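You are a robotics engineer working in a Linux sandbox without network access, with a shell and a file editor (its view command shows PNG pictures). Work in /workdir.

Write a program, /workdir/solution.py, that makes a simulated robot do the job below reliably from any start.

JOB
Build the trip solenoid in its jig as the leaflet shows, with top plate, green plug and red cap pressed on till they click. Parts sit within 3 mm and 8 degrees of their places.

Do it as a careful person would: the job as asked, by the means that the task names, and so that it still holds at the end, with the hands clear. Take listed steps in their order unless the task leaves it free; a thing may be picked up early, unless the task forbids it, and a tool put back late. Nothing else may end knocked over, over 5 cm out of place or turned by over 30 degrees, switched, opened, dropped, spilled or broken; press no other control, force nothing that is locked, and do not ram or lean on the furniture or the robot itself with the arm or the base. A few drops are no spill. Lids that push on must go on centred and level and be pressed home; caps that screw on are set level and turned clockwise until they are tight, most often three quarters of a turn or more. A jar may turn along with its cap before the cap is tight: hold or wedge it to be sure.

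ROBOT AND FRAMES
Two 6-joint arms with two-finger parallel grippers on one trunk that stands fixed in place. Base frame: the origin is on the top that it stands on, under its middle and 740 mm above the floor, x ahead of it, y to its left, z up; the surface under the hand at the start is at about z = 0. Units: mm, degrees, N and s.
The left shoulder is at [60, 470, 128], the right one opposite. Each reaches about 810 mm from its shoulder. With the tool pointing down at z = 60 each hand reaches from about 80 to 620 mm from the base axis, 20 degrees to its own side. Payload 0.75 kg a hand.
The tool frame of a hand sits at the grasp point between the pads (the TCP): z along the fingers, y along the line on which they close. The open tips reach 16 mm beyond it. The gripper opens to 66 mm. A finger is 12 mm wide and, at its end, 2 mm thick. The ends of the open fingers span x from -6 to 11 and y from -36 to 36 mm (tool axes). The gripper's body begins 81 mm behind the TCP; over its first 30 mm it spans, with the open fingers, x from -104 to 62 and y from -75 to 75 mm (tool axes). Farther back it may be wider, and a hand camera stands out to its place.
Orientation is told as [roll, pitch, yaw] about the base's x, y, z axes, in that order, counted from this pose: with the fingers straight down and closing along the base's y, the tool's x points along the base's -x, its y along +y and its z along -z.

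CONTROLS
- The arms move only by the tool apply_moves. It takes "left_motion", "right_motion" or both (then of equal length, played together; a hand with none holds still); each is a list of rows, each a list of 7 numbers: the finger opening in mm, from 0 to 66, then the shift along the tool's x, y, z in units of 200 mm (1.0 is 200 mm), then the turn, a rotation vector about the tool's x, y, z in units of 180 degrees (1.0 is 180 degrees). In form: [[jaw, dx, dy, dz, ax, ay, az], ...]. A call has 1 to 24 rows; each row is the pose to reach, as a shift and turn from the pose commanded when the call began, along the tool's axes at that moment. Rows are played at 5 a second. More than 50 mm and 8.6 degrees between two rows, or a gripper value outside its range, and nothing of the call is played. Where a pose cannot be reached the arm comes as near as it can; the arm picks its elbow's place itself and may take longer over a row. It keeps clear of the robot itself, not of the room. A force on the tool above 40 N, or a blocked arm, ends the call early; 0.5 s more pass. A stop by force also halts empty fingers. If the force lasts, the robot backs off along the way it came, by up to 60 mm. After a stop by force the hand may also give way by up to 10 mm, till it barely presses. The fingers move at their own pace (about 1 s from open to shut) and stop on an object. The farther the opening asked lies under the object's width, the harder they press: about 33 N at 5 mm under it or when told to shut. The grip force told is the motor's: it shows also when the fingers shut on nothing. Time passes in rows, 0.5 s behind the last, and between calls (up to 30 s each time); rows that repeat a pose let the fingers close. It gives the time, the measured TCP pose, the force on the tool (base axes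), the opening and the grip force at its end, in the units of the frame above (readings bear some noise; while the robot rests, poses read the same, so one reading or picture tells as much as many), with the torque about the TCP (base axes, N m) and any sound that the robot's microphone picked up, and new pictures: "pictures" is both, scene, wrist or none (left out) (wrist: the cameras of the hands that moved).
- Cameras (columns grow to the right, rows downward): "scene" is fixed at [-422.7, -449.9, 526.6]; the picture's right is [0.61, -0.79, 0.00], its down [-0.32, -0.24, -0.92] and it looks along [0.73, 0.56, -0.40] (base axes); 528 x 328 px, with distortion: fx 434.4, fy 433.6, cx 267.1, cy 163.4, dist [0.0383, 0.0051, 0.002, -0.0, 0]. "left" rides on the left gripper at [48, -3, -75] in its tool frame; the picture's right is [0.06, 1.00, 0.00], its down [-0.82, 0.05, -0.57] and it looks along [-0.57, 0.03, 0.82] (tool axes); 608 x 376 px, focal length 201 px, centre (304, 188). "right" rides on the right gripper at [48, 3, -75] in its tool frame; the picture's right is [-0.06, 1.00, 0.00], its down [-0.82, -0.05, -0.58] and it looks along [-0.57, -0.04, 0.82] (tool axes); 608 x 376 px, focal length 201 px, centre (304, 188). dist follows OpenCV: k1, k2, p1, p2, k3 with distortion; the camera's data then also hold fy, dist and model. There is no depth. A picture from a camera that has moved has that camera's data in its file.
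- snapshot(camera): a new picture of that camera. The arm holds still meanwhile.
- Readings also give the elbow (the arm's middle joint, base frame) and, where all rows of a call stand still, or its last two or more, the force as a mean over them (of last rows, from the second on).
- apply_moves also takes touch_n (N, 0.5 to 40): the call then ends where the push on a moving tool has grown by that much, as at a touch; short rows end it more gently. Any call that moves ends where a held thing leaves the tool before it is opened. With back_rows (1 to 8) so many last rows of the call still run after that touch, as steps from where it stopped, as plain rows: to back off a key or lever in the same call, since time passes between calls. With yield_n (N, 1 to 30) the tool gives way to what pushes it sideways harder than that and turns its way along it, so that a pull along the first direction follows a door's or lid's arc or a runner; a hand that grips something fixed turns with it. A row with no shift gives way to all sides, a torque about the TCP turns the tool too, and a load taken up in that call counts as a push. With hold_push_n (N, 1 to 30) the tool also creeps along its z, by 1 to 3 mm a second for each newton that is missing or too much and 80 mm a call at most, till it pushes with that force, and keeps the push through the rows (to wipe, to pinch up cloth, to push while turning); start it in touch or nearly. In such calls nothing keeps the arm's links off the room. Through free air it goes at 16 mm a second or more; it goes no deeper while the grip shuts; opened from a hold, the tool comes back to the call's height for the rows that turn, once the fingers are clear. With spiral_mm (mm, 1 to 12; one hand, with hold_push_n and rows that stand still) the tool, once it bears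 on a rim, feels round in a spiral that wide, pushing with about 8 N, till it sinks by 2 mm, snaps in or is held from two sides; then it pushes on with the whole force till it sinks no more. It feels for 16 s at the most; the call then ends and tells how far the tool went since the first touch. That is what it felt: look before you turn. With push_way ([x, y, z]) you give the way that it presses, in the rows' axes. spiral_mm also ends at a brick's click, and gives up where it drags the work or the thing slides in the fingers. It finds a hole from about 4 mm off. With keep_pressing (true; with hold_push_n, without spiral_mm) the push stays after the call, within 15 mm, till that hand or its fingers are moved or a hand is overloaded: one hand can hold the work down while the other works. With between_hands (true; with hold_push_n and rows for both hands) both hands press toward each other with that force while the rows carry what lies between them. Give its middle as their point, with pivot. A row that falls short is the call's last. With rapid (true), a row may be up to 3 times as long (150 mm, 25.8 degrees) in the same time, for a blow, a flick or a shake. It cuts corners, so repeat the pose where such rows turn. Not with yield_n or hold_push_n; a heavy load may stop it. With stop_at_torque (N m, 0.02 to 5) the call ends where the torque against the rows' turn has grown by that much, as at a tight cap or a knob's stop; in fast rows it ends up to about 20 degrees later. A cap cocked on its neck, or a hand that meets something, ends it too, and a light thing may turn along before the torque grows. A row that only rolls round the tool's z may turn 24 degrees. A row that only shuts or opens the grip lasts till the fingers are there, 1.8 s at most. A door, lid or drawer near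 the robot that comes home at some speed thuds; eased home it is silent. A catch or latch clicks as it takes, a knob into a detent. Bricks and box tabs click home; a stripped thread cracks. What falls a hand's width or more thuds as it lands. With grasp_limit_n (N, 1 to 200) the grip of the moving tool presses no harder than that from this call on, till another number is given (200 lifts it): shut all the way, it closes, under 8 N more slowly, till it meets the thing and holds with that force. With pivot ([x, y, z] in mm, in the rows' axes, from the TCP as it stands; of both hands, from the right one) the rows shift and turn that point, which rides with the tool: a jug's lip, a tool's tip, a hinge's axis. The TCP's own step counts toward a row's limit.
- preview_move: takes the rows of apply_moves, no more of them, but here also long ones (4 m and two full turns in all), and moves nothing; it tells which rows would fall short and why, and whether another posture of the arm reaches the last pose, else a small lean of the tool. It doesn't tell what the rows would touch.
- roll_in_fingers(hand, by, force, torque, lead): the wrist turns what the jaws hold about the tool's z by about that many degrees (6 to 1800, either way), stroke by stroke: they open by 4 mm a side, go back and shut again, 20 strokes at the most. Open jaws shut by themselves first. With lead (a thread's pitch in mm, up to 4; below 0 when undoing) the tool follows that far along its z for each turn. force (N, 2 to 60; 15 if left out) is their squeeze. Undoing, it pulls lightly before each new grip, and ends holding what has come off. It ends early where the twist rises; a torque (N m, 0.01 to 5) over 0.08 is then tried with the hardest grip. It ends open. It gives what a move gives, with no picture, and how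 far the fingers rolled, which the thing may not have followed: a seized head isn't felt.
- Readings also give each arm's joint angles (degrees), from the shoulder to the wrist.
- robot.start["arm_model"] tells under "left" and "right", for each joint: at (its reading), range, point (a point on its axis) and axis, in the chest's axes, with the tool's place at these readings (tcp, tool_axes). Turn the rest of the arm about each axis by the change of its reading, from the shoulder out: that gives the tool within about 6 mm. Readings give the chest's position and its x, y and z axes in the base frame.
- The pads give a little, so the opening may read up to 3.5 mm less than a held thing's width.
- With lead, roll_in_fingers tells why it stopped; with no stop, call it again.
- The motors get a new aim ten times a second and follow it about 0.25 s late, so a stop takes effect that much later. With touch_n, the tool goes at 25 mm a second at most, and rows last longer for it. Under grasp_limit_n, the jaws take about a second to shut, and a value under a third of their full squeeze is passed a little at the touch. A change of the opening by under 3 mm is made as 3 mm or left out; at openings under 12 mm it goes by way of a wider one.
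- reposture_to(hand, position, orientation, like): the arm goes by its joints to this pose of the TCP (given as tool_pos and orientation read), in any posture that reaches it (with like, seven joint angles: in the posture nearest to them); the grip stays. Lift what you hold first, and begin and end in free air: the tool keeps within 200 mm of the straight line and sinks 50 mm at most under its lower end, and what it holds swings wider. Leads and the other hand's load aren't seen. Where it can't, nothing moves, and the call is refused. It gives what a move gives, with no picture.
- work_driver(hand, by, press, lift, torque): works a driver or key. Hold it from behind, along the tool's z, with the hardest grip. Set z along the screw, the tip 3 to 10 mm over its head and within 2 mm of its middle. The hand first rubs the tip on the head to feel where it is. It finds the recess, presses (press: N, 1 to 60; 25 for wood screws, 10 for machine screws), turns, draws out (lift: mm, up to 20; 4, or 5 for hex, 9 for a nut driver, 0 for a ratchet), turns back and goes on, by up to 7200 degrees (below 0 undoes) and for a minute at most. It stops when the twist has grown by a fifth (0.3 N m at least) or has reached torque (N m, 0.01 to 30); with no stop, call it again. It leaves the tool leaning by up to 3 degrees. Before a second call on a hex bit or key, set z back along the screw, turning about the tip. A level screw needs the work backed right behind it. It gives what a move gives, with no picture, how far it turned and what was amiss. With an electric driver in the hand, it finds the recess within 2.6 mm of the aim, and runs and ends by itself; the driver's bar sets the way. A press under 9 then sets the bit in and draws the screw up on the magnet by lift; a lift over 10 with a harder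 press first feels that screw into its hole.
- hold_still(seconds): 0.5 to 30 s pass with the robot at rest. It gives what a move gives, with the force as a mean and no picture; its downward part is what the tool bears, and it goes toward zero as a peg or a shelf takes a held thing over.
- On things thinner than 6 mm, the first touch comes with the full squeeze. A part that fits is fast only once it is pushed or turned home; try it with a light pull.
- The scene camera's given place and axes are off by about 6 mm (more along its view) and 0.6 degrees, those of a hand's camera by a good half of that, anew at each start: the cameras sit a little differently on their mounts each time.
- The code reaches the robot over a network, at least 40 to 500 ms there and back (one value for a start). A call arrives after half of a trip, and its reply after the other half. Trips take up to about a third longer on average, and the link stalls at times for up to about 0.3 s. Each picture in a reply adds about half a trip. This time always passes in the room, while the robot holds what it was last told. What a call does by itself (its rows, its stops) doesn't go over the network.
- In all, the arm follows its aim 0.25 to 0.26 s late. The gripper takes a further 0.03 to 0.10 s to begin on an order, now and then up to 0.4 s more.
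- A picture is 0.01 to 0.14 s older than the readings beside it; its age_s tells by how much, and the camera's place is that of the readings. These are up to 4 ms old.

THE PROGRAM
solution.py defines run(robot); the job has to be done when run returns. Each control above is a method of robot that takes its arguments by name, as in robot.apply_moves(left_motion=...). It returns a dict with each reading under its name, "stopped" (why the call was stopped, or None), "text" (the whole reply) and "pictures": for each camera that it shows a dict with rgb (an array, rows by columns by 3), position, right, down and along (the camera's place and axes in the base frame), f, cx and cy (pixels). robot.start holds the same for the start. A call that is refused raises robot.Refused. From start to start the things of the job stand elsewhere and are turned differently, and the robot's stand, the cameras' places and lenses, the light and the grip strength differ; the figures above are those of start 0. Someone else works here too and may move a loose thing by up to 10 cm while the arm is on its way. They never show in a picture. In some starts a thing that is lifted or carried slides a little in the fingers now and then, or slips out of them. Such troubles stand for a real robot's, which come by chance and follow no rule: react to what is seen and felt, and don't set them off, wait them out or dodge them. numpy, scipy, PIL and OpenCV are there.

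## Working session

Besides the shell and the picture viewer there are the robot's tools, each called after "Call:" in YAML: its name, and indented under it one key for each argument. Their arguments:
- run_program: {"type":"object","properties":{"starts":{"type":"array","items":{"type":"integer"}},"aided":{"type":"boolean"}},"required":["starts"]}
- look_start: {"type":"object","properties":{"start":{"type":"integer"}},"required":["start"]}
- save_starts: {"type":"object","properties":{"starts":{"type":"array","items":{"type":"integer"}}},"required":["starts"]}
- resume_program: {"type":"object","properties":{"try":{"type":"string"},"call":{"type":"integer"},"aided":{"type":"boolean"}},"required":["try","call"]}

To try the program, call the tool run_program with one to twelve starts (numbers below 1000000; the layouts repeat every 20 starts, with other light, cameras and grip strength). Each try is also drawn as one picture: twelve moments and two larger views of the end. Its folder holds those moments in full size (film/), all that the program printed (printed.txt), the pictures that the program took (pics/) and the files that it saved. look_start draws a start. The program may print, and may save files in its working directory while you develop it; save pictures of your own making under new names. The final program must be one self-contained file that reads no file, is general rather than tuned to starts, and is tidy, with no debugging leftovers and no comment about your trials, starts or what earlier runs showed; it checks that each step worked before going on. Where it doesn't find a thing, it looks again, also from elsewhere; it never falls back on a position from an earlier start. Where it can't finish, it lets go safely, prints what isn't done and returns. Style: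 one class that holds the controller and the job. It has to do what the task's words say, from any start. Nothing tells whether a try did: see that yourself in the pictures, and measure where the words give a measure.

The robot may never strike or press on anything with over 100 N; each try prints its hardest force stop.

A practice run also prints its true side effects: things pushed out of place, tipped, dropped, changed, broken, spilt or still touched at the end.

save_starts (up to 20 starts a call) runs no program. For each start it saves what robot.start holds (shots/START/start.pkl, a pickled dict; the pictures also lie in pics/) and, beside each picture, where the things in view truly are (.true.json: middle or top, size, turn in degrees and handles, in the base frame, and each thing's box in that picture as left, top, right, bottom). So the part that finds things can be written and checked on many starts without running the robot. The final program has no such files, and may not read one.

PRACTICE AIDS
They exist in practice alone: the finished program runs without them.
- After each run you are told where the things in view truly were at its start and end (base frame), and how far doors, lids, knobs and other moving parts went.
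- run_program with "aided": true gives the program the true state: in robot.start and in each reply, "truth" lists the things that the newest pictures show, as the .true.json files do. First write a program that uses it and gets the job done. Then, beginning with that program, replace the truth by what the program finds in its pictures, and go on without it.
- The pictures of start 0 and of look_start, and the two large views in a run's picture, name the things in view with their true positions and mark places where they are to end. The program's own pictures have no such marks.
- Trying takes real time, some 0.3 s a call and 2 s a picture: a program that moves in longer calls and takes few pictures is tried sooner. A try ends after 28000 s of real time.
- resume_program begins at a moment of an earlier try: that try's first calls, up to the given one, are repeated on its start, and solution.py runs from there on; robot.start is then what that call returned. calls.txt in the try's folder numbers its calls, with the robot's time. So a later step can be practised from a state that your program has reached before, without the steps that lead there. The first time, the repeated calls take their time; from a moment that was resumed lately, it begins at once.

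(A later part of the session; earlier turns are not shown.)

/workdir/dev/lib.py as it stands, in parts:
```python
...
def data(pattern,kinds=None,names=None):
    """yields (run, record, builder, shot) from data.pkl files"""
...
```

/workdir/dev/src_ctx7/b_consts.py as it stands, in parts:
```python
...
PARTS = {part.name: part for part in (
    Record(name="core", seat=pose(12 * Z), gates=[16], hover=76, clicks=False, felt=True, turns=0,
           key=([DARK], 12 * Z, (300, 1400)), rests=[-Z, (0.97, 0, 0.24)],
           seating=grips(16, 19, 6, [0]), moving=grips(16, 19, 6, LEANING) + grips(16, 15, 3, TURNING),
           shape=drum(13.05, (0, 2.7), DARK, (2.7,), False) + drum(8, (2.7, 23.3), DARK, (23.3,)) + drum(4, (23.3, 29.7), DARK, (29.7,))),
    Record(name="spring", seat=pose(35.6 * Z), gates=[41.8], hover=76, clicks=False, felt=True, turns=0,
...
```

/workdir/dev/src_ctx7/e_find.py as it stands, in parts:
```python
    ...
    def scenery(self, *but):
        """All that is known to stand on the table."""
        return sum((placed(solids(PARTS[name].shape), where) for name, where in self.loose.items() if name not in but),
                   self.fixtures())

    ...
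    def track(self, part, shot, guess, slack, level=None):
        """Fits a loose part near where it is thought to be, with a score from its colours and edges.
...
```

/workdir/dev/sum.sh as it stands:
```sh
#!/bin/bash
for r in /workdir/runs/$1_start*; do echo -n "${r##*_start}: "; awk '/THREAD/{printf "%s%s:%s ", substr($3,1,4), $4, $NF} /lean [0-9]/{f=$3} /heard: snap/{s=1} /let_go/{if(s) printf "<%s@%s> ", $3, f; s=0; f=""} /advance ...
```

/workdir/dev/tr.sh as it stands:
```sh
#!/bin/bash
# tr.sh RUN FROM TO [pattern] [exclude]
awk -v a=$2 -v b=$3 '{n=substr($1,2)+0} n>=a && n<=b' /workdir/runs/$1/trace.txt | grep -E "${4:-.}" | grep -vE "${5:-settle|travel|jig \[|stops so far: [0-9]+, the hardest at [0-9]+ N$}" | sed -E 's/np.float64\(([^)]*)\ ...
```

Call:
run_program:
  starts: [46,47,58,44,48,49,50,52,54,55,57,59]
  aided: true

```text
start 46: the program ran to its end; ended at 929 s after 313 calls; force stops 0; side effects: none; picture: runs/032_start46/film.png
truly, at the start (base frame, mm): iron core middle [348.0, -21.0, 16.0], turned 105.0 degrees; return spring middle [146.0, 73.0, 8.0], turned -129.0 degrees; solenoid coil middle [201.0, 176.0, 24.0], turned 112.0 degrees; solenoid plunger middle [313.0, 231.0, 24.0], turned -156.0 degrees; top plate middle [216.0, -147.0, 8.0], turned 154.0 degrees; terminal plug middle [253.0, -62.0, 7.0], turned 168.0 degrees; striker cap middle [200.0, -10.0, 9.0], turned -29.0 degrees; solenoid yoke middle [292.0, 50.0, 41.0], turned -90.0 degrees; leaflet middle [550.0, -17.0, 133.0], turned -90.0 degrees
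truly, at the end (base frame, mm): solenoid coil middle [292.0, 49.0, 40.0], turned -90.0 degrees; solenoid plunger middle [301.0, 49.0, 76.0], turned -171.0 degrees; top plate middle [300.0, 50.0, 73.0], turned 90.0 degrees; terminal plug middle [251.0, -96.0, 11.0], turned 59.0 degrees; striker cap middle [169.0, 7.0, 9.0], turned -29.0 degrees; solenoid yoke middle [292.0, 50.0, 41.0], turned -90.0 degrees
Trying again: the plug's screws are not up
Trying again: no way is found to take the plug where it lies
Trying again: no way is found to take the plug where it lies
Trying again: no way is found to take the plug where it lies
Trying again: no way is found to take the plug where it lies
Trying again: no way is found to take the plug where it lies
Trying again: no way is found to take the plug where it lies
Trying again: no way is found to take the plug where it lies
Trying again: no way is found to take the plug where it lies
Trying again: no way is found to take the plug where it lies
Trying again: no way is found to take the plug where it lies
Trying again: no way is found to take the plug where it lies
Trying again: no way is found to take the plug where it lies
Trying again: no way is found to take the plug where it lies
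Not done, as too many tries have failed. Still to be put in: plug, cap.
calls 313 t 928.6 cpu 85 seated ['core', 'spring', 'coil', 'plunger', 'plate']

start 47: the program ran to its end; ended at 681 s after 290 calls; force stops 0; side effects: none; picture: runs/032_start47/film.png
truly, at the start (base frame, mm): iron core middle [152.0, -17.0, 16.0], turned 154.0 degrees; return spring middle [414.0, 336.0, 8.0], turned -41.0 degrees; solenoid coil middle [155.0, 91.0, 24.0], turned 127.0 degrees; solenoid plunger middle [420.0, 50.0, 24.0], turned 151.0 degrees; top plate middle [375.0, -103.0, 8.0], turned 34.0 degrees; terminal plug middle [313.0, 147.0, 7.0], turned -69.0 degrees; striker cap middle [234.0, -74.0, 9.0], turned -47.0 degrees; solenoid yoke middle [342.0, 50.0, 41.0], turned -90.0 degrees; leaflet middle [587.0, -4.0, 133.0], turned -85.0 degrees
truly, at the end (base frame, mm): solenoid coil middle [341.0, 50.0, 40.0], turned -91.0 degrees; top plate middle [350.0, 50.0, 73.0], turned 90.0 degrees; terminal plug middle [319.0, 50.0, 43.0], turned 90.0 degrees; striker cap middle [350.0, 50.0, 99.0], turned 63.0 degrees; solenoid yoke middle [342.0, 50.0, 41.0], turned -90.0 degrees
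The solenoid is built.
calls 290 t 681.1 cpu 29 seated ['core', 'spring', 'coil', 'plunger', 'plate', 'plug', 'cap']

start 58: the program ran to its end; ended at 745 s after 280 calls; force stops 0; side effects: none; picture: runs/032_start58/film.png
truly, at the start (base frame, mm): iron core middle [238.0, -14.0, 16.0], turned 37.0 degrees; return spring middle [328.0, 173.0, 8.0], turned -121.0 degrees; solenoid coil middle [266.0, 147.0, 24.0], turned 121.0 degrees; solenoid plunger middle [285.0, -135.0, 24.0], turned 27.0 degrees; top plate middle [397.0, -65.0, 8.0], turned -32.0 degrees; terminal plug middle [189.0, 98.0, 7.0], turned 60.0 degrees; striker cap middle [280.0, -75.0, 9.0], turned 97.0 degrees; solenoid yoke middle [342.0, 50.0, 41.0], turned -90.0 degrees; leaflet middle [588.0, 15.0, 133.0], turned -82.0 degrees
truly, at the end (base frame, mm): solenoid coil middle [342.0, 49.0, 40.0], turned -89.0 degrees; solenoid plunger middle [350.0, 50.0, 76.0], turned 58.0 degrees; top plate middle [350.0, 50.0, 73.0], turned 90.0 degrees; terminal plug middle [320.0, 49.0, 43.0], turned 91.0 degrees; striker cap middle [350.0, 50.0, 99.0], turned 113.0 degrees; solenoid yoke middle [342.0, 50.0, 41.0], turned -90.0 degrees
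The solenoid is built.
calls 280 t 744.9 cpu 37 seated ['core', 'spring', 'coil', 'plunger', 'plate', 'plug', 'cap']

start 44: the program ran to its end; ended at 640 s after 270 calls; force stops 0; side effects: none; picture: runs/032_start44/film.png
truly, at the start (base frame, mm): iron core middle [179.0, 149.0, 16.0], turned 39.0 degrees; return spring middle [130.0, -70.0, 8.0], turned -1.0 degrees; solenoid coil middle [194.0, 274.0, 24.0], turned -114.0 degrees; solenoid plunger middle [287.0, -105.0, 24.0], turned -133.0 degrees; top plate middle [196.0, -123.0, 8.0], turned -7.0 degrees; terminal plug middle [249.0, 146.0, 7.0], turned -174.0 degrees; striker cap middle [315.0, 45.0, 9.0], turned -74.0 degrees; solenoid yoke middle [242.0, 50.0, 41.0], turned -90.0 degrees; leaflet middle [470.0, 108.0, 133.0], turned -86.0 degrees
truly, at the end (base frame, mm): solenoid coil middle [241.0, 49.0, 40.0], turned -89.0 degrees; top plate middle [250.0, 50.0, 73.0], turned 90.0 degrees; terminal plug middle [220.0, 49.0, 43.0], turned -89.0 degrees; striker cap middle [251.0, 49.0, 99.0], turned 32.0 degrees; leaflet middle [470.0, 108.0, 133.0], turned -86.0 degrees; solenoid yoke middle [242.0, 50.0, 41.0], turned -90.0 degrees
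The solenoid is built.
calls 270 t 639.9 cpu 27 seated ['core', 'spring', 'coil', 'plunger', 'plate', 'plug', 'cap']

start 48: the program ran to its end; ended at 637 s after 278 calls; force stops 0; side effects: none; picture: runs/032_start48/film.png
truly, at the start (base frame, mm): iron core middle [105.0, 74.0, 16.0], turned 6.0 degrees; return spring middle [217.0, 147.0, 8.0], turned 126.0 degrees; solenoid coil middle [265.0, 254.0, 24.0], turned -72.0 degrees; top plate middle [323.0, -111.0, 8.0], turned 71.0 degrees; terminal plug middle [211.0, 81.0, 7.0], turned 49.0 degrees; striker cap middle [303.0, -203.0, 9.0], turned 47.0 degrees; solenoid yoke middle [292.0, 0.0, 41.0], turned -90.0 degrees; leaflet middle [556.0, -40.0, 133.0], turned -79.0 degrees
truly, at the end (base frame, mm): solenoid coil middle [291.0, 0.0, 40.0], turned -89.0 degrees; solenoid plunger middle [300.0, 0.0, 76.0], turned 26.0 degrees; top plate middle [300.0, 0.0, 73.0], turned 90.0 degrees; terminal plug middle [269.0, 0.0, 43.0], turned 89.0 degrees; striker cap middle [300.0, 0.0, 99.0], turned 77.0 degrees
The solenoid is built.
calls 278 t 636.6 cpu 31 seated ['core', 'spring', 'coil', 'plunger', 'plate', 'plug', 'cap']

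start 49: the program ran to its end; ended at 667 s after 290 calls; force stops 0; side effects: none; picture: runs/032_start49/film.png
truly, at the start (base frame, mm): iron core middle [385.0, 138.0, 16.0], turned 114.0 degrees; return spring middle [244.0, 110.0, 8.0], turned 8.0 degrees; solenoid coil middle [403.0, 216.0, 24.0], turned 111.0 degrees; solenoid plunger middle [329.0, -101.0, 24.0], turned 144.0 degrees; top plate middle [405.0, -116.0, 8.0], turned -81.0 degrees; terminal plug middle [198.0, -207.0, 7.0], turned 141.0 degrees; striker cap middle [316.0, -153.0, 9.0], turned -153.0 degrees; solenoid yoke middle [342.0, 50.0, 41.0], turned -90.0 degrees; leaflet middle [615.0, 59.0, 133.0], turned -100.0 degrees
truly, at the end (base frame, mm): solenoid coil middle [342.0, 49.0, 40.0], turned -90.0 degrees; solenoid plunger middle [351.0, 49.0, 76.0], turned 172.0 degrees; top plate middle [350.0, 50.0, 73.0], turned -90.0 degrees; terminal plug middle [320.0, 49.0, 43.0], turned -90.0 degrees; striker cap middle [351.0, 49.0, 99.0], turned -122.0 degrees; solenoid yoke middle [342.0, 50.0, 41.0], turned -90.0 degrees
The solenoid is built.
calls 290 t 666.7 cpu 33 seated ['core', 'spring', 'coil', 'plunger', 'plate', 'plug', 'cap']

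start 50: the program ran to its end; ended at 624 s after 265 calls; force stops 0; side effects: none; picture: runs/032_start50/film.png
truly, at the start (base frame, mm): iron core middle [394.0, 145.0, 16.0], turned 83.0 degrees; return spring middle [299.0, 371.0, 8.0], turned 137.0 degrees; solenoid coil middle [133.0, 211.0, 24.0], turned 111.0 degrees; solenoid plunger middle [294.0, 251.0, 24.0], turned 31.0 degrees; top plate middle [155.0, 38.0, 8.0], turned 106.0 degrees; terminal plug middle [166.0, 117.0, 7.0], turned -2.0 degrees; striker cap middle [274.0, -228.0, 9.0], turned 133.0 degrees; solenoid yoke middle [292.0, 100.0, 41.0], turned -90.0 degrees; leaflet middle [540.0, 65.0, 133.0], turned -94.0 degrees
truly, at the end (base frame, mm): solenoid coil middle [291.0, 100.0, 40.0], turned -90.0 degrees; top plate middle [300.0, 100.0, 73.0], turned 90.0 degrees; terminal plug middle [270.0, 100.0, 43.0], turned 90.0 degrees; striker cap middle [300.0, 100.0, 99.0], turned 163.0 degrees; solenoid yoke middle [292.0, 100.0, 41.0], turned -90.0 degrees
Trying again: the plate is not where it was
The solenoid is built.
calls 265 t 623.6 cpu 34 seated ['core', 'spring', 'coil', 'plunger', 'plate', 'plug', 'cap']

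start 52: the program ran to its end; ended at 741 s after 300 calls; force stops 0; side effects: none; picture: runs/032_start52/film.png
truly, at the start (base frame, mm): iron core middle [361.0, 92.0, 16.0], turned -15.0 degrees; return spring middle [284.0, -49.0, 8.0], turned -177.0 degrees; solenoid coil middle [380.0, 185.0, 24.0], turned -142.0 degrees; solenoid plunger middle [276.0, 112.0, 24.0], turned -126.0 degrees; top plate middle [128.0, -261.0, 8.0], turned -29.0 degrees; terminal plug middle [355.0, -260.0, 7.0], turned -36.0 degrees; striker cap middle [168.0, -189.0, 9.0], turned 5.0 degrees; solenoid yoke middle [342.0, -50.0, 41.0], turned -90.0 degrees; leaflet middle [594.0, -81.0, 133.0], turned -91.0 degrees
truly, at the end (base frame, mm): solenoid coil middle [341.0, -50.0, 40.0], turned -89.0 degrees; solenoid plunger middle [350.0, -50.0, 76.0], turned -153.0 degrees; top plate middle [350.0, -50.0, 73.0], turned -90.0 degrees; terminal plug middle [320.0, -50.0, 43.0], turned 91.0 degrees; striker cap middle [350.0, -50.0, 99.0], turned 1.0 degrees; solenoid yoke middle [342.0, -50.0, 41.0], turned -90.0 degrees
Trying again: the right arm was stopped (stopped in row 4 (right hand): the held thing left the tool; the commanded pose is now the measured one)
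The solenoid is built.
calls 300 t 741.4 cpu 37 seated ['core', 'spring', 'coil', 'plunger', 'plate', 'plug', 'cap']

start 54: the program ran to its end; ended at 632 s after 262 calls; force stops 0; side effects: none; picture: runs/032_start54/film.png
truly, at the start (base frame, mm): iron core middle [422.0, -39.0, 16.0], turned 72.0 degrees; return spring middle [281.0, -146.0, 8.0], turned 19.0 degrees; solenoid coil middle [389.0, 183.0, 24.0], turned -37.0 degrees; solenoid plunger middle [211.0, -190.0, 24.0], turned -82.0 degrees; top plate middle [429.0, -410.0, 8.0], turned 167.0 degrees; terminal plug middle [267.0, -392.0, 7.0], turned -96.0 degrees; striker cap middle [430.0, -325.0, 9.0], turned 29.0 degrees; solenoid yoke middle [342.0, -100.0, 41.0], turned -90.0 degrees; leaflet middle [594.0, -23.0, 133.0], turned -97.0 degrees
truly, at the end (base frame, mm): solenoid coil middle [341.0, -100.0, 40.0], turned -90.0 degrees; solenoid plunger middle [349.0, -100.0, 76.0], turned -98.0 degrees; top plate middle [350.0, -100.0, 73.0], turned -90.0 degrees; terminal plug middle [319.0, -100.0, 43.0], turned 89.0 degrees; striker cap middle [349.0, -100.0, 99.0], turned 89.0 degrees; solenoid yoke middle [341.0, -100.0, 41.0], turned -90.0 degrees
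Trying again: the spring is not where it was
The solenoid is built.
calls 262 t 631.6 cpu 33 seated ['core', 'spring', 'coil', 'plunger', 'plate', 'plug', 'cap']

start 55: the program ran to its end; ended at 699 s after 300 calls; force stops 0; side effects: none; picture: runs/032_start55/film.png
truly, at the start (base frame, mm): iron core middle [106.0, -14.0, 16.0], turned -18.0 degrees; return spring middle [227.0, 64.0, 8.0], turned -14.0 degrees; solenoid coil middle [303.0, 205.0, 24.0], turned 76.0 degrees; solenoid plunger middle [385.0, -168.0, 24.0], turned 13.0 degrees; top plate middle [193.0, -108.0, 8.0], turned 5.0 degrees; terminal plug middle [293.0, 89.0, 7.0], turned 104.0 degrees; striker cap middle [490.0, -197.0, 9.0], turned -16.0 degrees; leaflet middle [509.0, 108.0, 133.0], turned -82.0 degrees; solenoid yoke middle [292.0, 0.0, 41.0], turned -90.0 degrees
truly, at the end (base frame, mm): solenoid coil middle [292.0, 0.0, 40.0], turned -88.0 degrees; solenoid plunger middle [301.0, 1.0, 76.0], turned 26.0 degrees; top plate middle [300.0, 0.0, 73.0], turned -90.0 degrees; terminal plug middle [270.0, -1.0, 43.0], turned -90.0 degrees; leaflet middle [509.0, 108.0, 133.0], turned -82.0 degrees
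Trying again: the right arm was stopped (stopped in row 5 (right hand): the held thing left the tool; the commanded pose is now the measured one)
The solenoid is built.
calls 300 t 699.0 cpu 34 seated ['core', 'spring', 'coil', 'plunger', 'plate', 'plug', 'cap']

start 57: the program ran to its end; ended at 822 s after 291 calls; force stops 0; side effects: none; picture: runs/032_start57/film.png
truly, at the start (base frame, mm): iron core middle [121.0, 1.0, 16.0], turned -112.0 degrees; return spring middle [165.0, -81.0, 8.0], turned -177.0 degrees; solenoid coil middle [121.0, 72.0, 24.0], turned -50.0 degrees; solenoid plunger middle [180.0, -30.0, 24.0], turned -102.0 degrees; top plate middle [215.0, -139.0, 8.0], turned 180.0 degrees; terminal plug middle [254.0, -30.0, 7.0], turned -166.0 degrees; striker cap middle [144.0, -129.0, 9.0], turned -177.0 degrees; leaflet middle [452.0, -3.0, 133.0], turned -107.0 degrees; solenoid yoke middle [242.0, 50.0, 41.0], turned -90.0 degrees
truly, at the end (base frame, mm): solenoid coil middle [242.0, 49.0, 40.0], turned -90.0 degrees; solenoid plunger middle [251.0, 50.0, 76.0], turned -88.0 degrees; top plate middle [250.0, 50.0, 73.0], turned 90.0 degrees; terminal plug middle [220.0, 49.0, 43.0], turned 91.0 degrees; striker cap middle [251.0, 50.0, 99.0], turned -59.0 degrees; solenoid yoke middle [242.0, 50.0, 41.0], turned -90.0 degrees
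Trying again: the right arm cannot reach a pose
The solenoid is built.
calls 291 t 821.9 cpu 38 seated ['core', 'spring', 'coil', 'plunger', 'plate', 'plug', 'cap']

start 59: the program ran to its end; ended at 661 s after 273 calls; force stops 0; side effects: none; picture: runs/032_start59/film.png
truly, at the start (base frame, mm): iron core middle [111.0, -153.0, 16.0], turned 78.0 degrees; return spring middle [183.0, -160.0, 8.0], turned 127.0 degrees; solenoid coil middle [95.0, 138.0, 24.0], turned -85.0 degrees; solenoid plunger middle [301.0, -119.0, 24.0], turned -52.0 degrees; top plate middle [244.0, -210.0, 8.0], turned 177.0 degrees; terminal plug middle [174.0, -339.0, 7.0], turned -1.0 degrees; striker cap middle [191.0, -271.0, 9.0], turned 53.0 degrees; leaflet middle [456.0, -125.0, 133.0], turned -83.0 degrees; solenoid yoke middle [242.0, -100.0, 41.0], turned -90.0 degrees
truly, at the end (base frame, mm): solenoid coil middle [241.0, -99.0, 40.0], turned -90.0 degrees; solenoid plunger middle [251.0, -100.0, 76.0], turned -157.0 degrees; top plate middle [250.0, -100.0, 73.0], turned -90.0 degrees; terminal plug middle [220.0, -99.0, 43.0], turned 89.0 degrees; striker cap middle [251.0, -100.0, 99.0], turned 67.0 degrees; solenoid yoke middle [242.0, -100.0, 41.0], turned -90.0 degrees; leaflet middle [456.0, -125.0, 133.0], turned -83.0 degrees
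The solenoid is built.
calls 273 t 660.7 cpu 33 seated ['core', 'spring', 'coil', 'plunger', 'plate', 'plug', 'cap']
```

```bash
cd /workdir && dev/sum.sh 032; grep -nE "STATE|EXAMINE|SETBACK|PLAN" runs/032_start46/trace.txt | cut -c1-230 | sed -n 1,80p
```

```text
44: core16:2 spri42:2 coil73:5 coil52:4 coil36:6 plun64:4 plat100:17 plat92:11 plat73:2 <plate@19> plug40:9 <plug@13> cap100:4 <cap@13> 
46: core16:6 spri42:2 coil73:7 coil52:2 coil36:7 plun64:2 plat100:3 plat92:7 plat73:12 <plate@19> !SB !SB !SB !SB !SB !SB !SB !SB !SB !SB !SB !SB !SB !SB 
47: core16:5 spri42:9 coil73:7 coil52:2 coil36:2 plun64:5 plat100:3 plat92:2 plat73:6 <plate@19> plug40:6 <plug@13> cap100:2 <cap@19> 
48: core16:5 spri42:2 coil73:7 coil52:4 coil36:8 plun64:11 plat100:6 plat92:4 plat73:12 <plate@13> plug40:3 <plug@16> cap100:3 <cap@10> 
49: core16:5 spri42:2 coil73:4 coil52:8 coil36:10 plun64:2 plat100:6 plat92:6 plat73:9 <plate@19> plug40:2 <plug@10> cap100:2 <cap@13> 
50: core16:3 spri42:2 coil73:4 coil52:4 coil36:10 plun64:2 !SB plat100:7 plat92:4 plat73:2 <plate@25> plug40:2 <plug@16> cap100:2 <cap@10> 
52: core16:3 spri42:3 coil73:5 coil52:6 coil36:3 plun64:6 !SB plat100:4 plat92:4 plat73:3 <plate@25> plug40:3 <plug@10> cap100:2 <cap@10> 
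54: core16:4 !SB spri42:2 coil73:2 coil52:5 coil36:2 plun64:2 plat100:6 plat92:8 plat73:4 <plate@25> plug40:2 <plug@13> cap100:2 <cap@10> 
55: core16:13 spri42:3 coil73:2 coil52:4 coil36:10 !SB plun64:8 plat100:3 plat92:11 plat73:2 <plate@16> plug40:6 <plug@13> cap100:4 <cap@13> 
57: core16:5 spri42:2 coil73:6 coil52:4 coil36:3 plun64:2 !SB plat100:4 plat92:28 plat73:3 <plate@19> plug40:3 <plug@13> cap100:7 <cap@13> 
58: core16:4 spri42:5 coil73:3 coil52:6 coil36:8 plun64:3 plat100:2 plat92:3 plat73:2 <plate@22> plug40:2 <plug@10> cap100:2 <cap@13> 
59: core16:2 spri42:3 coil73:3 coil52:5 coil36:3 plun64:4 plat100:10 plat92:3 plat73:14 <plate@25> plug40:3 <plug@13> cap100:2 <cap@13> 
8:[24] STATE core 24 t 72.5
9:[24]   PLAN core left seats cost 5.9 tilt 0
35:[54] STATE spring 54 t 153.5
37:[54]   PLAN spring left seats cost 3.1 tilt 0
60:[74] STATE coil 74 t 199.1
62:[74]   PLAN coil left seats cost 3.6 tilt 0
96:[106] STATE plunger 106 t 266.0
98:[106]   PLAN plunger left seats cost 1.5 tilt 0
123:[131] STATE plate 131 t 322.1
125:[131]   PLAN plate right [160.    60.     0.05] cost 7.1 tilt 0
139:[146]   PLAN plate left seats cost 2.0 tilt 0
178:[185] STATE plug 185 t 444.0
181:[189]   EXAMINE plug [236.52 -65.36   6.5 ] -> [253.36 -68.9    6.5 ] up [-0.98  0.18 -0.  ] [{1: 0.86, 0: 0.28, 2: 0.35}, {0: 0.17, 1: 0.72, 2: 0.32}] truth@189 [253.0, -62.0, 7.0] z[0.0, 13.0] tilt90 yaw168.0
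183:[189]   PLAN plug right [ 240.   -100.      0.05] cost 12.8 tilt 40
198:[204]   PLAN plug left seats cost 6.3 tilt 25
202:[209]  advance SETBACK the plug's screws are not up
205:[213]   EXAMINE plug [240.76 -98.79   0.05] -> [ 235.97 -108.84   11.  ] up [ 0.51  0.86 -0.  ] [{1: 0.92, 0: 0.26, 2: 0.69}] truth@213 [251.0, -96.0, 11.0] z[0.0, 22.0] tilt90 yaw59.0
207:[213]   PLAN plug None
208:[213]   PLAN cap right [160.     0.     0.05] cost 7.0 tilt 0
222:[226]   PLAN plug None
223:[226]  advance SETBACK no way is found to take the plug where it lies
227:[232]   EXAMINE plug [ 235.97 -108.84   11.  ] -> [ 236.32 -111.55   11.  ] up [ 0.52  0.86 -0.  ] [{0: 0.28, 1: 0.81, 2: 0.67}, {1: 0.85, 0: 0.27, 2: 0.67}] truth@232 [251.0, -96.0, 11.0] z[0.0, 22.0] tilt90 yaw59.0
229:[232]   PLAN plug None
230:[232]  advance SETBACK no way is found to take the plug where it lies
234:[239]   EXAMINE plug [ 236.32 -111.55   11.  ] -> [ 236.43 -111.52   11.  ] up [ 0.51  0.86 -0.  ] [{0: 0.27, 1: 0.8, 2: 0.69}, {0: 0.28, 1: 0.86, 2: 0.68}] truth@239 [251.0, -96.0, 11.0] z[0.0, 22.0] tilt90 yaw59.0
236:[239]   PLAN plug None
237:[239]  advance SETBACK no way is found to take the plug where it lies
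241:[246]   EXAMINE plug [ 236.43 -111.52   11.  ] -> [ 236.48 -111.75   11.  ] up [ 0.51  0.86 -0.  ] [{0: 0.26, 1: 0.83, 2: 0.68}, {0: 0.24, 1: 0.83, 2: 0.66}] truth@246 [251.0, -96.0, 11.0] z[0.0, 22.0] tilt90 yaw59.0
243:[246]   PLAN plug None
244:[246]  advance SETBACK no way is found to take the plug where it lies
248:[253]   EXAMINE plug [ 236.48 -111.75   11.  ] -> [ 236.51 -111.39   11.  ] up [ 0.52  0.86 -0.  ] [{0: 0.28, 1: 0.8, 2: 0.68}, {0: 0.24, 1: 0.86, 2: 0.67}] truth@253 [251.0, -96.0, 11.0] z[0.0, 22.0] tilt90 yaw59.0
250:[253]   PLAN plug None
251:[253]  advance SETBACK no way is found to take the plug where it lies
255:[260]   EXAMINE plug [ 236.51 -111.39   11.  ] -> [ 236.39 -111.53   11.  ] up [ 0.52  0.86 -0.  ] [{0: 0.28, 1: 0.85, 2: 0.67}, {0: 0.26, 1: 0.86, 2: 0.66}] truth@260 [251.0, -96.0, 11.0] z[0.0, 22.0] tilt90 yaw59.0
257:[260]   PLAN plug None
258:[260]  advance SETBACK no way is found to take the plug where it lies
262:[267]   EXAMINE plug [ 236.39 -111.53   11.  ] -> [ 236.63 -111.5    11.  ] up [ 0.52  0.86 -0.  ] [{0: 0.31, 1: 0.84, 2: 0.66}, {0: 0.26, 1: 0.86, 2: 0.64}] truth@267 [251.0, -96.0, 11.0] z[0.0, 22.0] tilt90 yaw59.0
264:[267]   PLAN plug None
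265:[267]  advance SETBACK no way is found to take the plug where it lies
269:[274]   EXAMINE plug [ 236.63 -111.5    11.  ] -> [ 236.39 -111.52   11.  ] up [ 0.52  0.86 -0.  ] [{0: 0.26, 1: 0.85, 2: 0.69}, {0: 0.26, 1: 0.86, 2: 0.64}] truth@274 [251.0, -96.0, 11.0] z[0.0, 22.0] tilt90 yaw59.0
271:[274]   PLAN plug None
272:[274]  advance SETBACK no way is found to take the plug where it lies
276:[281]   EXAMINE plug [ 236.39 -111.52   11.  ] -> [ 236.34 -111.47   11.  ] up [ 0.52  0.86 -0.  ] [{0: 0.26, 1: 0.88, 2: 0.67}, {0: 0.28, 1: 0.85, 2: 0.66}] truth@281 [251.0, -96.0, 11.0] z[0.0, 22.0] tilt90 yaw59.0
278:[281]   PLAN plug None
279:[281]  advance SETBACK no way is found to take the plug where it lies
283:[288]   EXAMINE plug [ 236.34 -111.47   11.  ] -> [ 236.3  -111.74   11.  ] up [ 0.52  0.86 -0.  ] [{0: 0.28, 1: 0.85, 2: 0.66}, {0: 0.27, 1: 0.83, 2: 0.67}] truth@288 [251.0, -96.0, 11.0] z[0.0, 22.0] tilt90 yaw59.0
285:[288]   PLAN plug None
286:[288]  advance SETBACK no way is found to take the plug where it lies
290:[295]   EXAMINE plug [ 236.3  -111.74   11.  ] -> [ 236.4  -111.43   11.  ] up [ 0.52  0.86 -0.  ] [{0: 0.27, 1: 0.84, 2: 0.69}, {0: 0.24, 1: 0.87, 2: 0.65}] truth@295 [251.0, -96.0, 11.0] z[0.0, 22.0] tilt90 yaw59.0
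292:[295]   PLAN plug None
293:[295]  advance SETBACK no way is found to take the plug where it lies
297:[302]   EXAMINE plug [ 236.4  -111.43   11.  ] -> [ 236.28 -111.38   11.  ] up [ 0.51  0.86 -0.  ] [{0: 0.27, 1: 0.83, 2: 0.68}, {0: 0.25, 1: 0.84, 2: 0.66}] truth@302 [251.0, -96.0, 11.0] z[0.0, 22.0] tilt90 yaw59.0
299:[302]   PLAN plug None
300:[302]  advance SETBACK no way is found to take the plug where it lies
304:[309]   EXAMINE plug [ 236.28 -111.38   11.  ] -> [ 236.5  -111.57   11.  ] up [ 0.51  0.86 -0.  ] [{0: 0.26, 2: 0.69, 1: 0.8}, {0: 0.26, 1: 0.86, 2: 0.66}] truth@309 [251.0, -96.0, 11.0] z[0.0, 22.0] tilt90 yaw59.0
306:[309]   PLAN plug None
307:[309]  advance SETBACK no way is found to take the plug where it lies
```

```bash
cd /workdir && tail -22 runs/032_start55/trace.txt | cut -c1-200; echo; grep -B12 -A6 -E "advance SETBACK" runs/032_start57/trace.txt | grep -vE "settle|jig \[" | cut -c1-200
```

```text
[271]   settle [ 0.19 -0.7   0.49] -> [-0.02 -0.39  0.49  0.12  0.13  0.12] 1 calls
[272]   hold w18.9 [ 1.27 -0.06 22.72] axis [-0.5  0.2] d [ 0.07 -0.05  0.    0.14  0.34  0.01] sup 0.88/121 truth@272 [490.0, -197.0, 9.0] z[0.0, 18.0] tilt0 yaw-16.0
[273]   hold w18.9 [ 1.23 -0.08 22.69] axis [-0.45  0.26] d [-0.04 -0.02 -0.02  0.06 -0.05 -0.  ] sup 0.91/121 truth@273 [490.0, -197.0, 39.0] z[29.0, 48.0] tilt1 yaw-16.0
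[275]   travel right [304.96   2.41 131.7 ] err [ 0.04 -0.31 -3.28]
[275]    hold w18.8 [ 2.52  0.18 22.8 ] axis [-0.14  0.09] d [ 1.29  0.26  0.11 -0.17 -0.31 -0.03] sup 0.57/120 truth@275 [300.0, 0.0, 118.0] z[109.0, 127.0] tilt1 yaw118.0
[275]   SLID [ 2.06  0.2  24.49] axis [-0.37 -0.1 ] d [ 0.83  0.28  1.8  -0.36 -0.08 -0.02] sup 0.73
[275]   jig [ 0.07  0.57 -0.06  0.01  0.01  0.34] yoke [ 0.1  -0.16  0.12] 0.82 sup 0.82/1104
[279]    settle [-5.08  2.44 -5.54] -> [-0.41  0.43  1.27  0.05  0.61  0.02] 4 calls
[280]    descend 103.7 to 95.4 short 6.0 xy [-0.02  0.45 -0.08 -0.3  -0.03] F [1.  1.9 0.4]
[285]    settle [ 4.77 -1.26  1.47] -> [-0.01  0.47 -0.09  0.05  0.13  0.04] 4 calls
[285]   FEEL cap [-0.33 -0.02  0.61] rise 0.90
[286]     hold w18.8 [ 1.71  0.14 25.14] axis [-0.5  -0.25] d [-0.02 -0.04  0.05 -0.15  0.13  0.01] sup 0.87/119 truth@286 [300.0, 0.0, 113.0] z[104.0, 122.0] tilt1 yaw118.0
[286]    jig [0.12 0.79 0.01 0.01 0.01 0.18] yoke [ 0.23 -0.1   0.04] 0.80 sup 0.80/1058
[288]    settle [ 0.01  0.69 -0.47] -> [-0.39 -0.32  0.72  0.14 -0.04 -0.21] 2 calls
[289]    descend 103.2 to 95.9 short 0.8 xy [ 0.01  0.03 -0.77  0.41 -0.1 ] F [5.3 9.7 1.6]
[289]   THREAD cap 100 at 95.8 calls 4
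[290]   feed 91 at 91.0 calls 1 [ 0.29  0.17 -0.06 -0.07 -0.07] F [0.1 0.2 1.1]
[291]   descend 91.9 to 86.4 short 5.4 xy [ 0.39  0.17 -0.06 -0.07 -0.07] F [5.4 8.1 5. ]
[292]   lean 10 moved [-0.3  -0.51 -0.4 ] F [ 6.3 11.9 17.6] w 18.8
[293]        TEXT heard: snap
[293]   lean 13 moved [-0.61 -0.31 -0.8 ] F [ 3.8  7.8 20. ] w 18.8
[296]   let_go cap truth@296 [301.0, 1.0, 99.0] z[90.0, 108.0] tilt0 yaw118.0

[115]   INJIG plunger [ 0.11 -0.52  0.02  0.37  0.33 -0.  ] [0.81] truth@115 [251.0, 48.0, 76.0] z[52.0, 100.0] tilt0 yaw-88.0
[115] STATE plate 115 t 333.4
[115]   CALIB [251.63  51.11] [-0.03 -0.19  0.47 -0.04 -0.78  1.74] [-0.92  0.18  0.49  2.04 -0.42 -0.56] 17
[115]   PLAN plate right seats cost 5.9 tilt 0
[117]   travel right [ 217.88 -136.11   78.  ] err [1.53 2.31 5.41]
[117]   track plate [ 215.87 -137.96   -1.61] moved [-0.71 -1.11 -1.66 -0.4 ] score 0.91 sup 0.95/317 truth@117 [215.0, -139.0, 8.0] z[0.0, 16.0] tilt0 yaw180.0
[118]   track plate [ 215.56 -138.15   -1.65] moved [-0.31 -0.19 -0.04  0.01] score 0.93 sup 0.98/300 truth@118 [215.0, -139.0, 8.0] z[0.0, 16.0] tilt0 yaw180.0
[119]   track plate [ 215.65 -138.32   -1.52] moved [ 0.09 -0.17  0.13 -0.01] score 0.91 sup 0.98/290 truth@119 [215.0, -139.0, 8.0] z[0.0, 16.0] tilt0 yaw180.0
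[121]   hold w25.5 [ 1.15  0.14 26.76] axis [-0.26 -0.58] d [-0.42  0.09  0.04 -0.35  0.25 -0.04] sup 0.96/275 truth@121 [215.0, -140.0, 8.0] z[0.0, 16.0] tilt0 yaw180.0
[122]   hold w25.5 [ 1.2   0.22 26.78] axis [-0.27 -0.9 ] d [ 0.04  0.08  0.02 -0.32  0.01  0.01] sup 0.93/274 truth@122 [214.0, -141.0, 39.0] z[30.0, 47.0] tilt1 yaw180.0
[122]   travel SETBACK the right arm cannot reach a pose
[122]  advance SETBACK the right arm cannot reach a pose
[126]   travel right [ 217.41 -136.15   81.83] err [0.23 0.67 0.28]
[126]   hold w25.5 [ 1.13  0.19 26.79] axis [-0.25 -0.9 ] d [-0.06 -0.03  0.01 -0.01 -0.03  0.  ] sup 0.95/274 truth@126 [215.0, -138.0, 65.0] z[56.0, 73.0] tilt1 yaw180.0
[129]   descend 5.8 to -4.4 short 3.2 xy [ 0.6   1.3  -0.1   0.19  0.25] F [-1.7 -2.2 -3.7]
[130]   descend -1.3 to -7.4 short 5.7 xy [ 0.36  1.28 -0.15  0.28  0.25] F [-0.6 -0.4  1.7]
[133]   let_go plate truth@133 [216.0, -136.0, 8.0] z[0.0, 16.0] tilt0 yaw-180.0
```

```bash
cd /workdir && W=220 dev/tr.sh 032_start46 185 213 . "jig \["; ls runs/032_start46/ov | sed -n '/^01[89]\|^02[01]/p' | tr '\n' ' '; cat dev/ov.py
```

```text
[185] let_go plate truth@185 [300, 50, 73] z[65, 81] tilt0 yaw90.0
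[185] STATE plug 185 t 444.0
[187] travel right [214.09 -93.7 47.71] err [2.94 -2.43 1.56]
[189] travel right [268.93 -47.99 63.81] err [1.19 -1.39 0.72]
[189] EXAMINE plug [236.52 -65.36 6.5 ] -> [253.36 -68.9 6.5 ] up [-0.98 0.18 -0. ] [{1: 0.86, 0: 0.28, 2: 0.35}, {0: 0.17, 1: 0.72, 2: 0.32}] truth@189 [253, -62, 7] z[0, 13] tilt90 yaw168.0
[189] CALIB [290.57 44.96] [0.39 -0.86 0.9 -3.33 0.62 5.81] [1.9 -1.46 2.27 -2.09 -1.82 2.98] 14
[189] PLAN plug right [240. -100. 0.05] cost 12.8 tilt 40
[190] travel right [230.48 -64.59 74.26] err [0.35 0.52 1.78]
[190] track plug [255.76 -70.37 6.5 ] moved [2.4 -1.48 -0. -0.49] score 0.69 sup 0.80/109 truth@190 [253, -62, 7] z[0, 13] tilt90 yaw168.0
[191] track plug [256.18 -71.01 6.58] moved [0.41 -0.64 0.09 0.05] score 0.58 sup 0.68/107 truth@191 [253, -62, 7] z[0, 13] tilt90 yaw168.0
[192] track plug [255.85 -71.17 8.12] moved [-0.33 -0.17 1.54 -0.29] score 0.39 sup 0.71/107 truth@192 [253, -62, 7] z[0, 13] tilt90 yaw168.0
[195] settle [-1.01 -0.09 -0.32] -> [-0.01 -0.02 -0.28 -0.34 -0.28 -0. ] 3 calls
[196] hold w21.1 [11. -0.05 22.76] axis [-43.81 -0.26] d [-0.34 -0.06 0.06 -0.2 -0.47 0.17] sup 0.76/104 truth@196 [253, -62, 7] z[0, 13] tilt90 yaw168.0
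[197] hold w21.1 [11.02 -0.07 22.84] axis [-43.45 -0.36] d [0.02 -0.02 0.08 -0.01 -0.55 0.14] sup 0.73/104 truth@197 [253, -62, 38] z[32, 45] tilt90 yaw167.0
[198] travel right [248.65 -105.3 78.29] err [0.23 -2.39 -2.78]
[198] hold w21.1 [10.99 -0.03 22.89] axis [-43.33 -0.16] d [-0.03 0.04 0.04 -0.02 -0.19 -0.29] sup 0.64/104 truth@198 [250, -94, 66] z[54, 77] tilt88 yaw-123.0
[200] settle [-0.93 0.21 -5.18] -> [-0.47 -0.06 -1.17 -0.16 0.04 0.02] 1 calls
[201] descend 6.2 to -4.5 short 8.5 xy [0.76 1.21 0.39 0.29 -0.39] F [-1.7 -2.4 4.3]
[204] let_go plug truth@204 [251, -96, 11] z[0, 22] tilt90 yaw59.0
[204] track plug [240.41 -98.56 3.06] moved [-0.35 0.24 3.01 -7.32] score 0.39 sup 0.58/125 truth@204 [251, -96, 11] z[0, 22] tilt90 yaw59.0
[204] CALIB [290.57 44.96] [0.39 -0.86 0.9 -3.33 0.62 5.81] [1.9 -1.46 2.27 -2.09 -1.82 2.98] 14
[204] PLAN plug left seats cost 6.3 tilt 25
[208] travel left [237.47 -96.89 76.5 ] err [5.37 0.56 9.92]
[208] track plug [242.42 -99.2 1.31] moved [1.66 -0.41 1.26 9.07] score 0.21 sup 0.35/113 truth@208 [251, -96, 11] z[0, 22] tilt90 yaw59.0
[209] track plug [240.98 -99.62 0.79] moved [-1.45 -0.42 -0.53 -8.43] score 0.26 sup 0.45/125 truth@209 [251, -96, 11] z[0, 22] tilt90 yaw59.0
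[209] advance SETBACK the plug's screws are not up
[213] travel left [228.31 -53.29 60.46] err [1.02 0.92 -2.42]
[213] screws show
[213] EXAMINE plug [240.76 -98.79 0.05] -> [235.97 -108.84 11. ] up [0.51 0.86 -0. ] [{1: 0.92, 0: 0.26, 2: 0.69}] truth@213 [251, -96, 11] z[0, 22] tilt90 yaw59.0
[213] CALIB [290.57 44.96] [0.39 -0.86 0.9 -3.33 0.62 5.81] [1.9 -1.46 2.27 -2.09 -1.82 2.98] 14
[213] PLAN plug None
[213] PLAN cap right [160. 0. 0.05] cost 7.0 tilt 0
0189_092_plug.jpg 0189_093_plug.jpg 0190_094_plug.jpg 0191_095_plug.jpg 0192_096_plug.jpg 0196_097_plug.jpg 0197_098_plug.jpg 0198_099_plug.jpg 0204_100_plug.jpg 0208_101_plug.jpg 0209_102_plug.jpg 0213_103_plug.jpg 0215_104_cap.jpg 0216_105_cap.jpg 0217_106_cap.jpg 0218_107_cap.jpg 0219_108_cap.jpg import sys,glob,os
from PIL import Image
# usage: ov.py cols RUN[:from[:to[:filter]]] ...
fs=[]
for a in sys.argv[2:]:
    p=a.split(':'); lo=int(p[1]) if len(p)>1 and p[1] else 0; hi=int(p[2]) if len(p)>2 and p[2] else 99999; fl=p[3].split(',') if len(p)>3 else ['']
    fs+=[f for f in sorted(glob.glob(f'/workdir/runs/{p[0]}/ov/*')) if lo<=int(os.path.basename(f)[:4])<=hi and any(x in os.path.basename(f) for x in fl)]
if os.path.exists('/workdir/pics/m.png'): os.remove('/workdir/pics/m.png')
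cols=int(sys.argv[1]); ims=[Image.open(f) for f in fs[:30]]; W=ims[0].width
M=Image.new('RGB',(W*cols,W*((len(ims)+cols-1)//cols)))
for i,im in enumerate(ims): M.paste(im,((i%cols)*W,(i//cols)*W))
M.save('/workdir/pics/m.png'); print(len(fs))
```

```bash
cd /workdir && python dev/ov.py 6 032_start46:185:213; ls runs/032_start46/pics | grep -E "^(18[5-9]|19[0-2])" 
```

```text
12
186_left.json
186_left.png
187_left.json
187_left.png
188_left.json
188_left.png
189_left.json
189_left.png
190_left.json
190_left.png
192_left.json
192_left.png
```

View /workdir/pics/m.png

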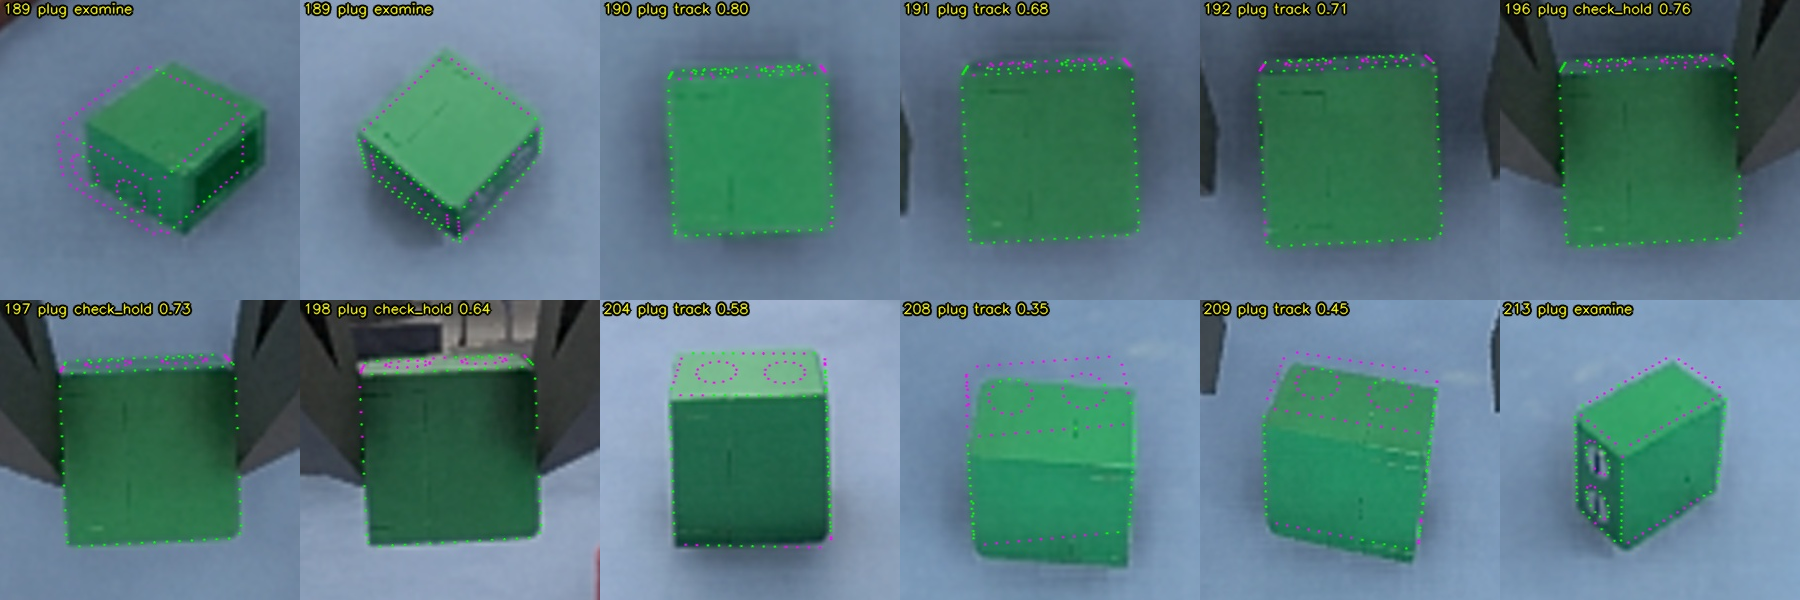

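```bash
cd /workdir && cat dev/lib.py dev/ed.py; ls runs | sed 's/_start.*//' | uniq -c | tail -15; du -sh runs; df -h /workdir | tail -1
```

```text
import pickle,glob,json,sys,time,numpy as np
from PIL import Image, ImageDraw
np.set_printoptions(precision=2, suppress=True, linewidth=200)
import os; os.chdir('/workdir')
exec(''.join(open(f).read() for f in sorted(glob.glob('/workdir/src/*.py'))))
def load(run): return pickle.load(open(glob.glob(f'/workdir/runs/{run}/log.pkl')[0],'rb'))
def layout(s):
    T={}
    for f in glob.glob(f'shots/{s%20}/**/*.true.json',recursive=True):
        for t in json.load(open(f))['things']: T[t['name'].split()[-1]]=t
    return T
def shots_of(j,log):
    out=[]
    for k,r in enumerate(log):
        for a in j.arms:
            if a.name+'_tool_pos' in r and a.name in r.get('pictures',{}):
                j.read(a,r); s=j.shot(a,r); s.k=k; s.reply=r; out.append(s)
    return out
def sheet(ims,cols,out='pics/m.png'):
    ims=[Image.fromarray(i) if isinstance(i,np.ndarray) else i for i in ims]
    W=max(i.width for i in ims);H=max(i.height for i in ims)
    M=Image.new('RGB',(W*cols,H*((len(ims)+cols-1)//cols)))
    for i,im in enumerate(ims): M.paste(im,((i%cols)*W,(i//cols)*H))
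    M.save(out)
SURV=sorted(x.split('/')[1] for x in glob.glob('runs/01[01]_start*'))
PAL=np.array([[40,60,120],[255,0,0],[0,255,0],[255,255,0],[255,140,0],[0,0,0],[230,230,230],[90,0,90]],'u1')
def overlay(j,view,shape,half=None,size=400,centre=None,labels=False):
    P,uv,n=j.outline(view,shape)
    off,g=j.nearest_edges(j.smoothed(view.shot),uv,n,1.5) if len(uv) else ([],[])
    if not len(uv): half=half or 150; centre=(304,188) if centre is None else centre
    u,v=(uv.max(0)+uv.min(0))/2 if centre is None else centre
    half=half or (uv.max(0)-uv.min(0)).max()*.65+4; sc=size/2/half
    M=np.array([[-sc,0,(u+half)*sc],[0,-sc,(v+half)*sc]],float)
    src=PAL[j.labels(view.shot)] if labels else (255*(view.shot.rgb/255.)**.75).astype('uint8')
    im=cv2.warpAffine(src,M,(size,size),flags=cv2.INTER_CUBIC)
    for p,o,gg in zip(uv,off,g):
        a=M@[*p,1]; cv2.circle(im,(int(a[0]*16),int(a[1]*16)),13,(0,255,0) if abs(o)<.7 and gg>.017 else (255,0,255),-1,cv2.LINE_AA,4)
    return im
def txt(im,t):
    cv2.putText(im,str(t),(3,13),0,.45,(0,0,0),3,cv2.LINE_AA); cv2.putText(im,str(t),(3,13),0,.45,(255,255,0),1,cv2.LINE_AA); return im
def surveyed(run,use=range(9),verbose=False):
    log=load(run); j=SolenoidBuilder(Record(start=log[0])); S=shots_of(j,log)[2:]
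    S=[s for i,s in enumerate(S) if i%8 in use]
    for a in j.arms:
        sh=[s for s in S if s.arm is a]; j.calibrate_mount(a,sh[:3]); ok=j.find_jig(a,sh)
        if verbose: print('  ',ok,a.offsets,[(round(s.found.support,2),s.found.count) for s in sh if hasattr(s,'found')])
    return j,S,log
def surveys():
    for run,(arms,jig,leaf,S,T,st) in pickle.load(open('dev/surv.pkl','rb')).items():
        j=SolenoidBuilder(Record(start=st)); j.arms,j.jig,j.leaflet=arms,jig,leaf; yield run,j,S,T
ST=None
def data(pattern,kinds=None,names=None):
    """yields (run, record, builder, shot) from data.pkl files"""
    global ST
    ST=ST or load('011_start21')[0]
    for f in sorted(sum((glob.glob(f'runs/{p}/data.pkl') for p in pattern.split()),[])):
        run=f.split('/')[1]
        files=[x for x in sorted(glob.glob(f'runs/{run}/pics/*.json'),key=lambda x:int(os.path.basename(x).split('_')[0])) if 'scene' not in x and 'true' not in x and not os.path.basename(x).startswith('000')]
        pos=np.array([json.load(open(x))['position'] for x in files]); k=-1; last=None; skip=0
        j0=SolenoidBuilder(Record(start=ST))
        for d in pickle.load(open(f,'rb'))[0]:
            if 'k' in d:
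                a=[a for a in j0.arms if a.name==d['arm']][0]; P=(j0.forward(a,d['q'])@a.mount)[:3,3]
                while d['k']+skip+1<len(pos) and norm(pos[d['k']+skip]-P)>9: skip+=1
                k=d['k']+skip
            elif d['n']!=last:
                a=[a for a in j0.arms if a.name==d['arm']][0]; e=norm(pos-(j0.forward(a,d['q'])@a.mount)[:3,3],axis=1); e[:k+1]=999
                k=int(np.argmax(e<e.min()+.15)); last=d['n']
            if kinds and d['kind'] not in kinds or names and d['name'] not in names: continue
            j=SolenoidBuilder(Record(start=ST)); a=[a for a in j.arms if a.name==d['arm']][0]
            a.mount,a.offsets,a.links,a.shoulder,a.q,a.width=d['mount'],d['offsets'],d['links'],d['shoulder'],d['q'],d['width']
            j.jig,j.leaflet,j.loose,j.seated=d['jig'],d['leaflet'],d['loose'],{n:PARTS[n].seat for n in d['seated']}
            rgb=np.array(Image.open(files[k][:-4]+'png').convert('RGB'))
            yield run,Record(**d),j,Record(arm=a,q=a.q,width=a.width,rgb=rgb,focal=d['focal'],centre=d['centre'],labels=None,edges=None,n=d['n'])
import re
def sub(p,a,b,n=1):
    p='/workdir/src/'+p+'.py' if '/' not in p else p
    s=open(p).read(); assert a in s,(p,a); open(p,'w').write(s.replace(a,b) if n==0 else s.replace(a,b,n))
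def put(name,text):
    """replace method `name` (with its decorator) in src by text"""
    import glob
    for p in glob.glob('/workdir/src/*.py'):
        s=open(p).read()
        m=re.search(r'(    @staticmethod\n)?    def %s\(.*?(?=\n    @|\n    def |\n    # -|\n\ndef |\Z)'%name,s,re.S)
        if m:
            open(p,'w').write(s[:m.start()]+(text.strip('\n')+'\n' if text else '')+s[m.end()+(0 if text else 1):]); return
    raise KeyError(name)
      4 018
      2 019
      3 020
      6 021
      1 022
      1 023
      1 024
     12 025
      1 026
      1 027
      1 028
      8 029
      1 030
      1 031
     12 032
2.7G	runs
/dev/vda        252G  4.4G   77G   6% /
```

```bash
cd /workdir && cat > dev/plugcue.py <<'E'
from lib import *
plug=PARTS['plug']; out=[]
for run,d,j,shot in data('021_* 025_* 029_* 032_*',['examine'],['plug']):
    if d.pose is None or (run=='032_start46' and d.n>215): continue
    view=j.view(shot,j.scenery('plug'))
    f=j.track(plug,shot,d.pose,7)
    if f.score<.3: print(run,d.n,'nofit'); continue
    out.append((run,d.n,j,view,f.pose))
pickle.dump([(r,n,Record(shot=Record(rgb=v.shot.rgb,focal=v.shot.focal,centre=v.shot.centre),camera=v.camera),p) for r,n,j,v,p in out],open('dev/plugcue.pkl','wb'))
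print(len(out))
E
cd dev && time python plugcue.py | tail -5
```

```text
60
real	0m8.853s
user	0m7.412s
sys	0m0.333s
```

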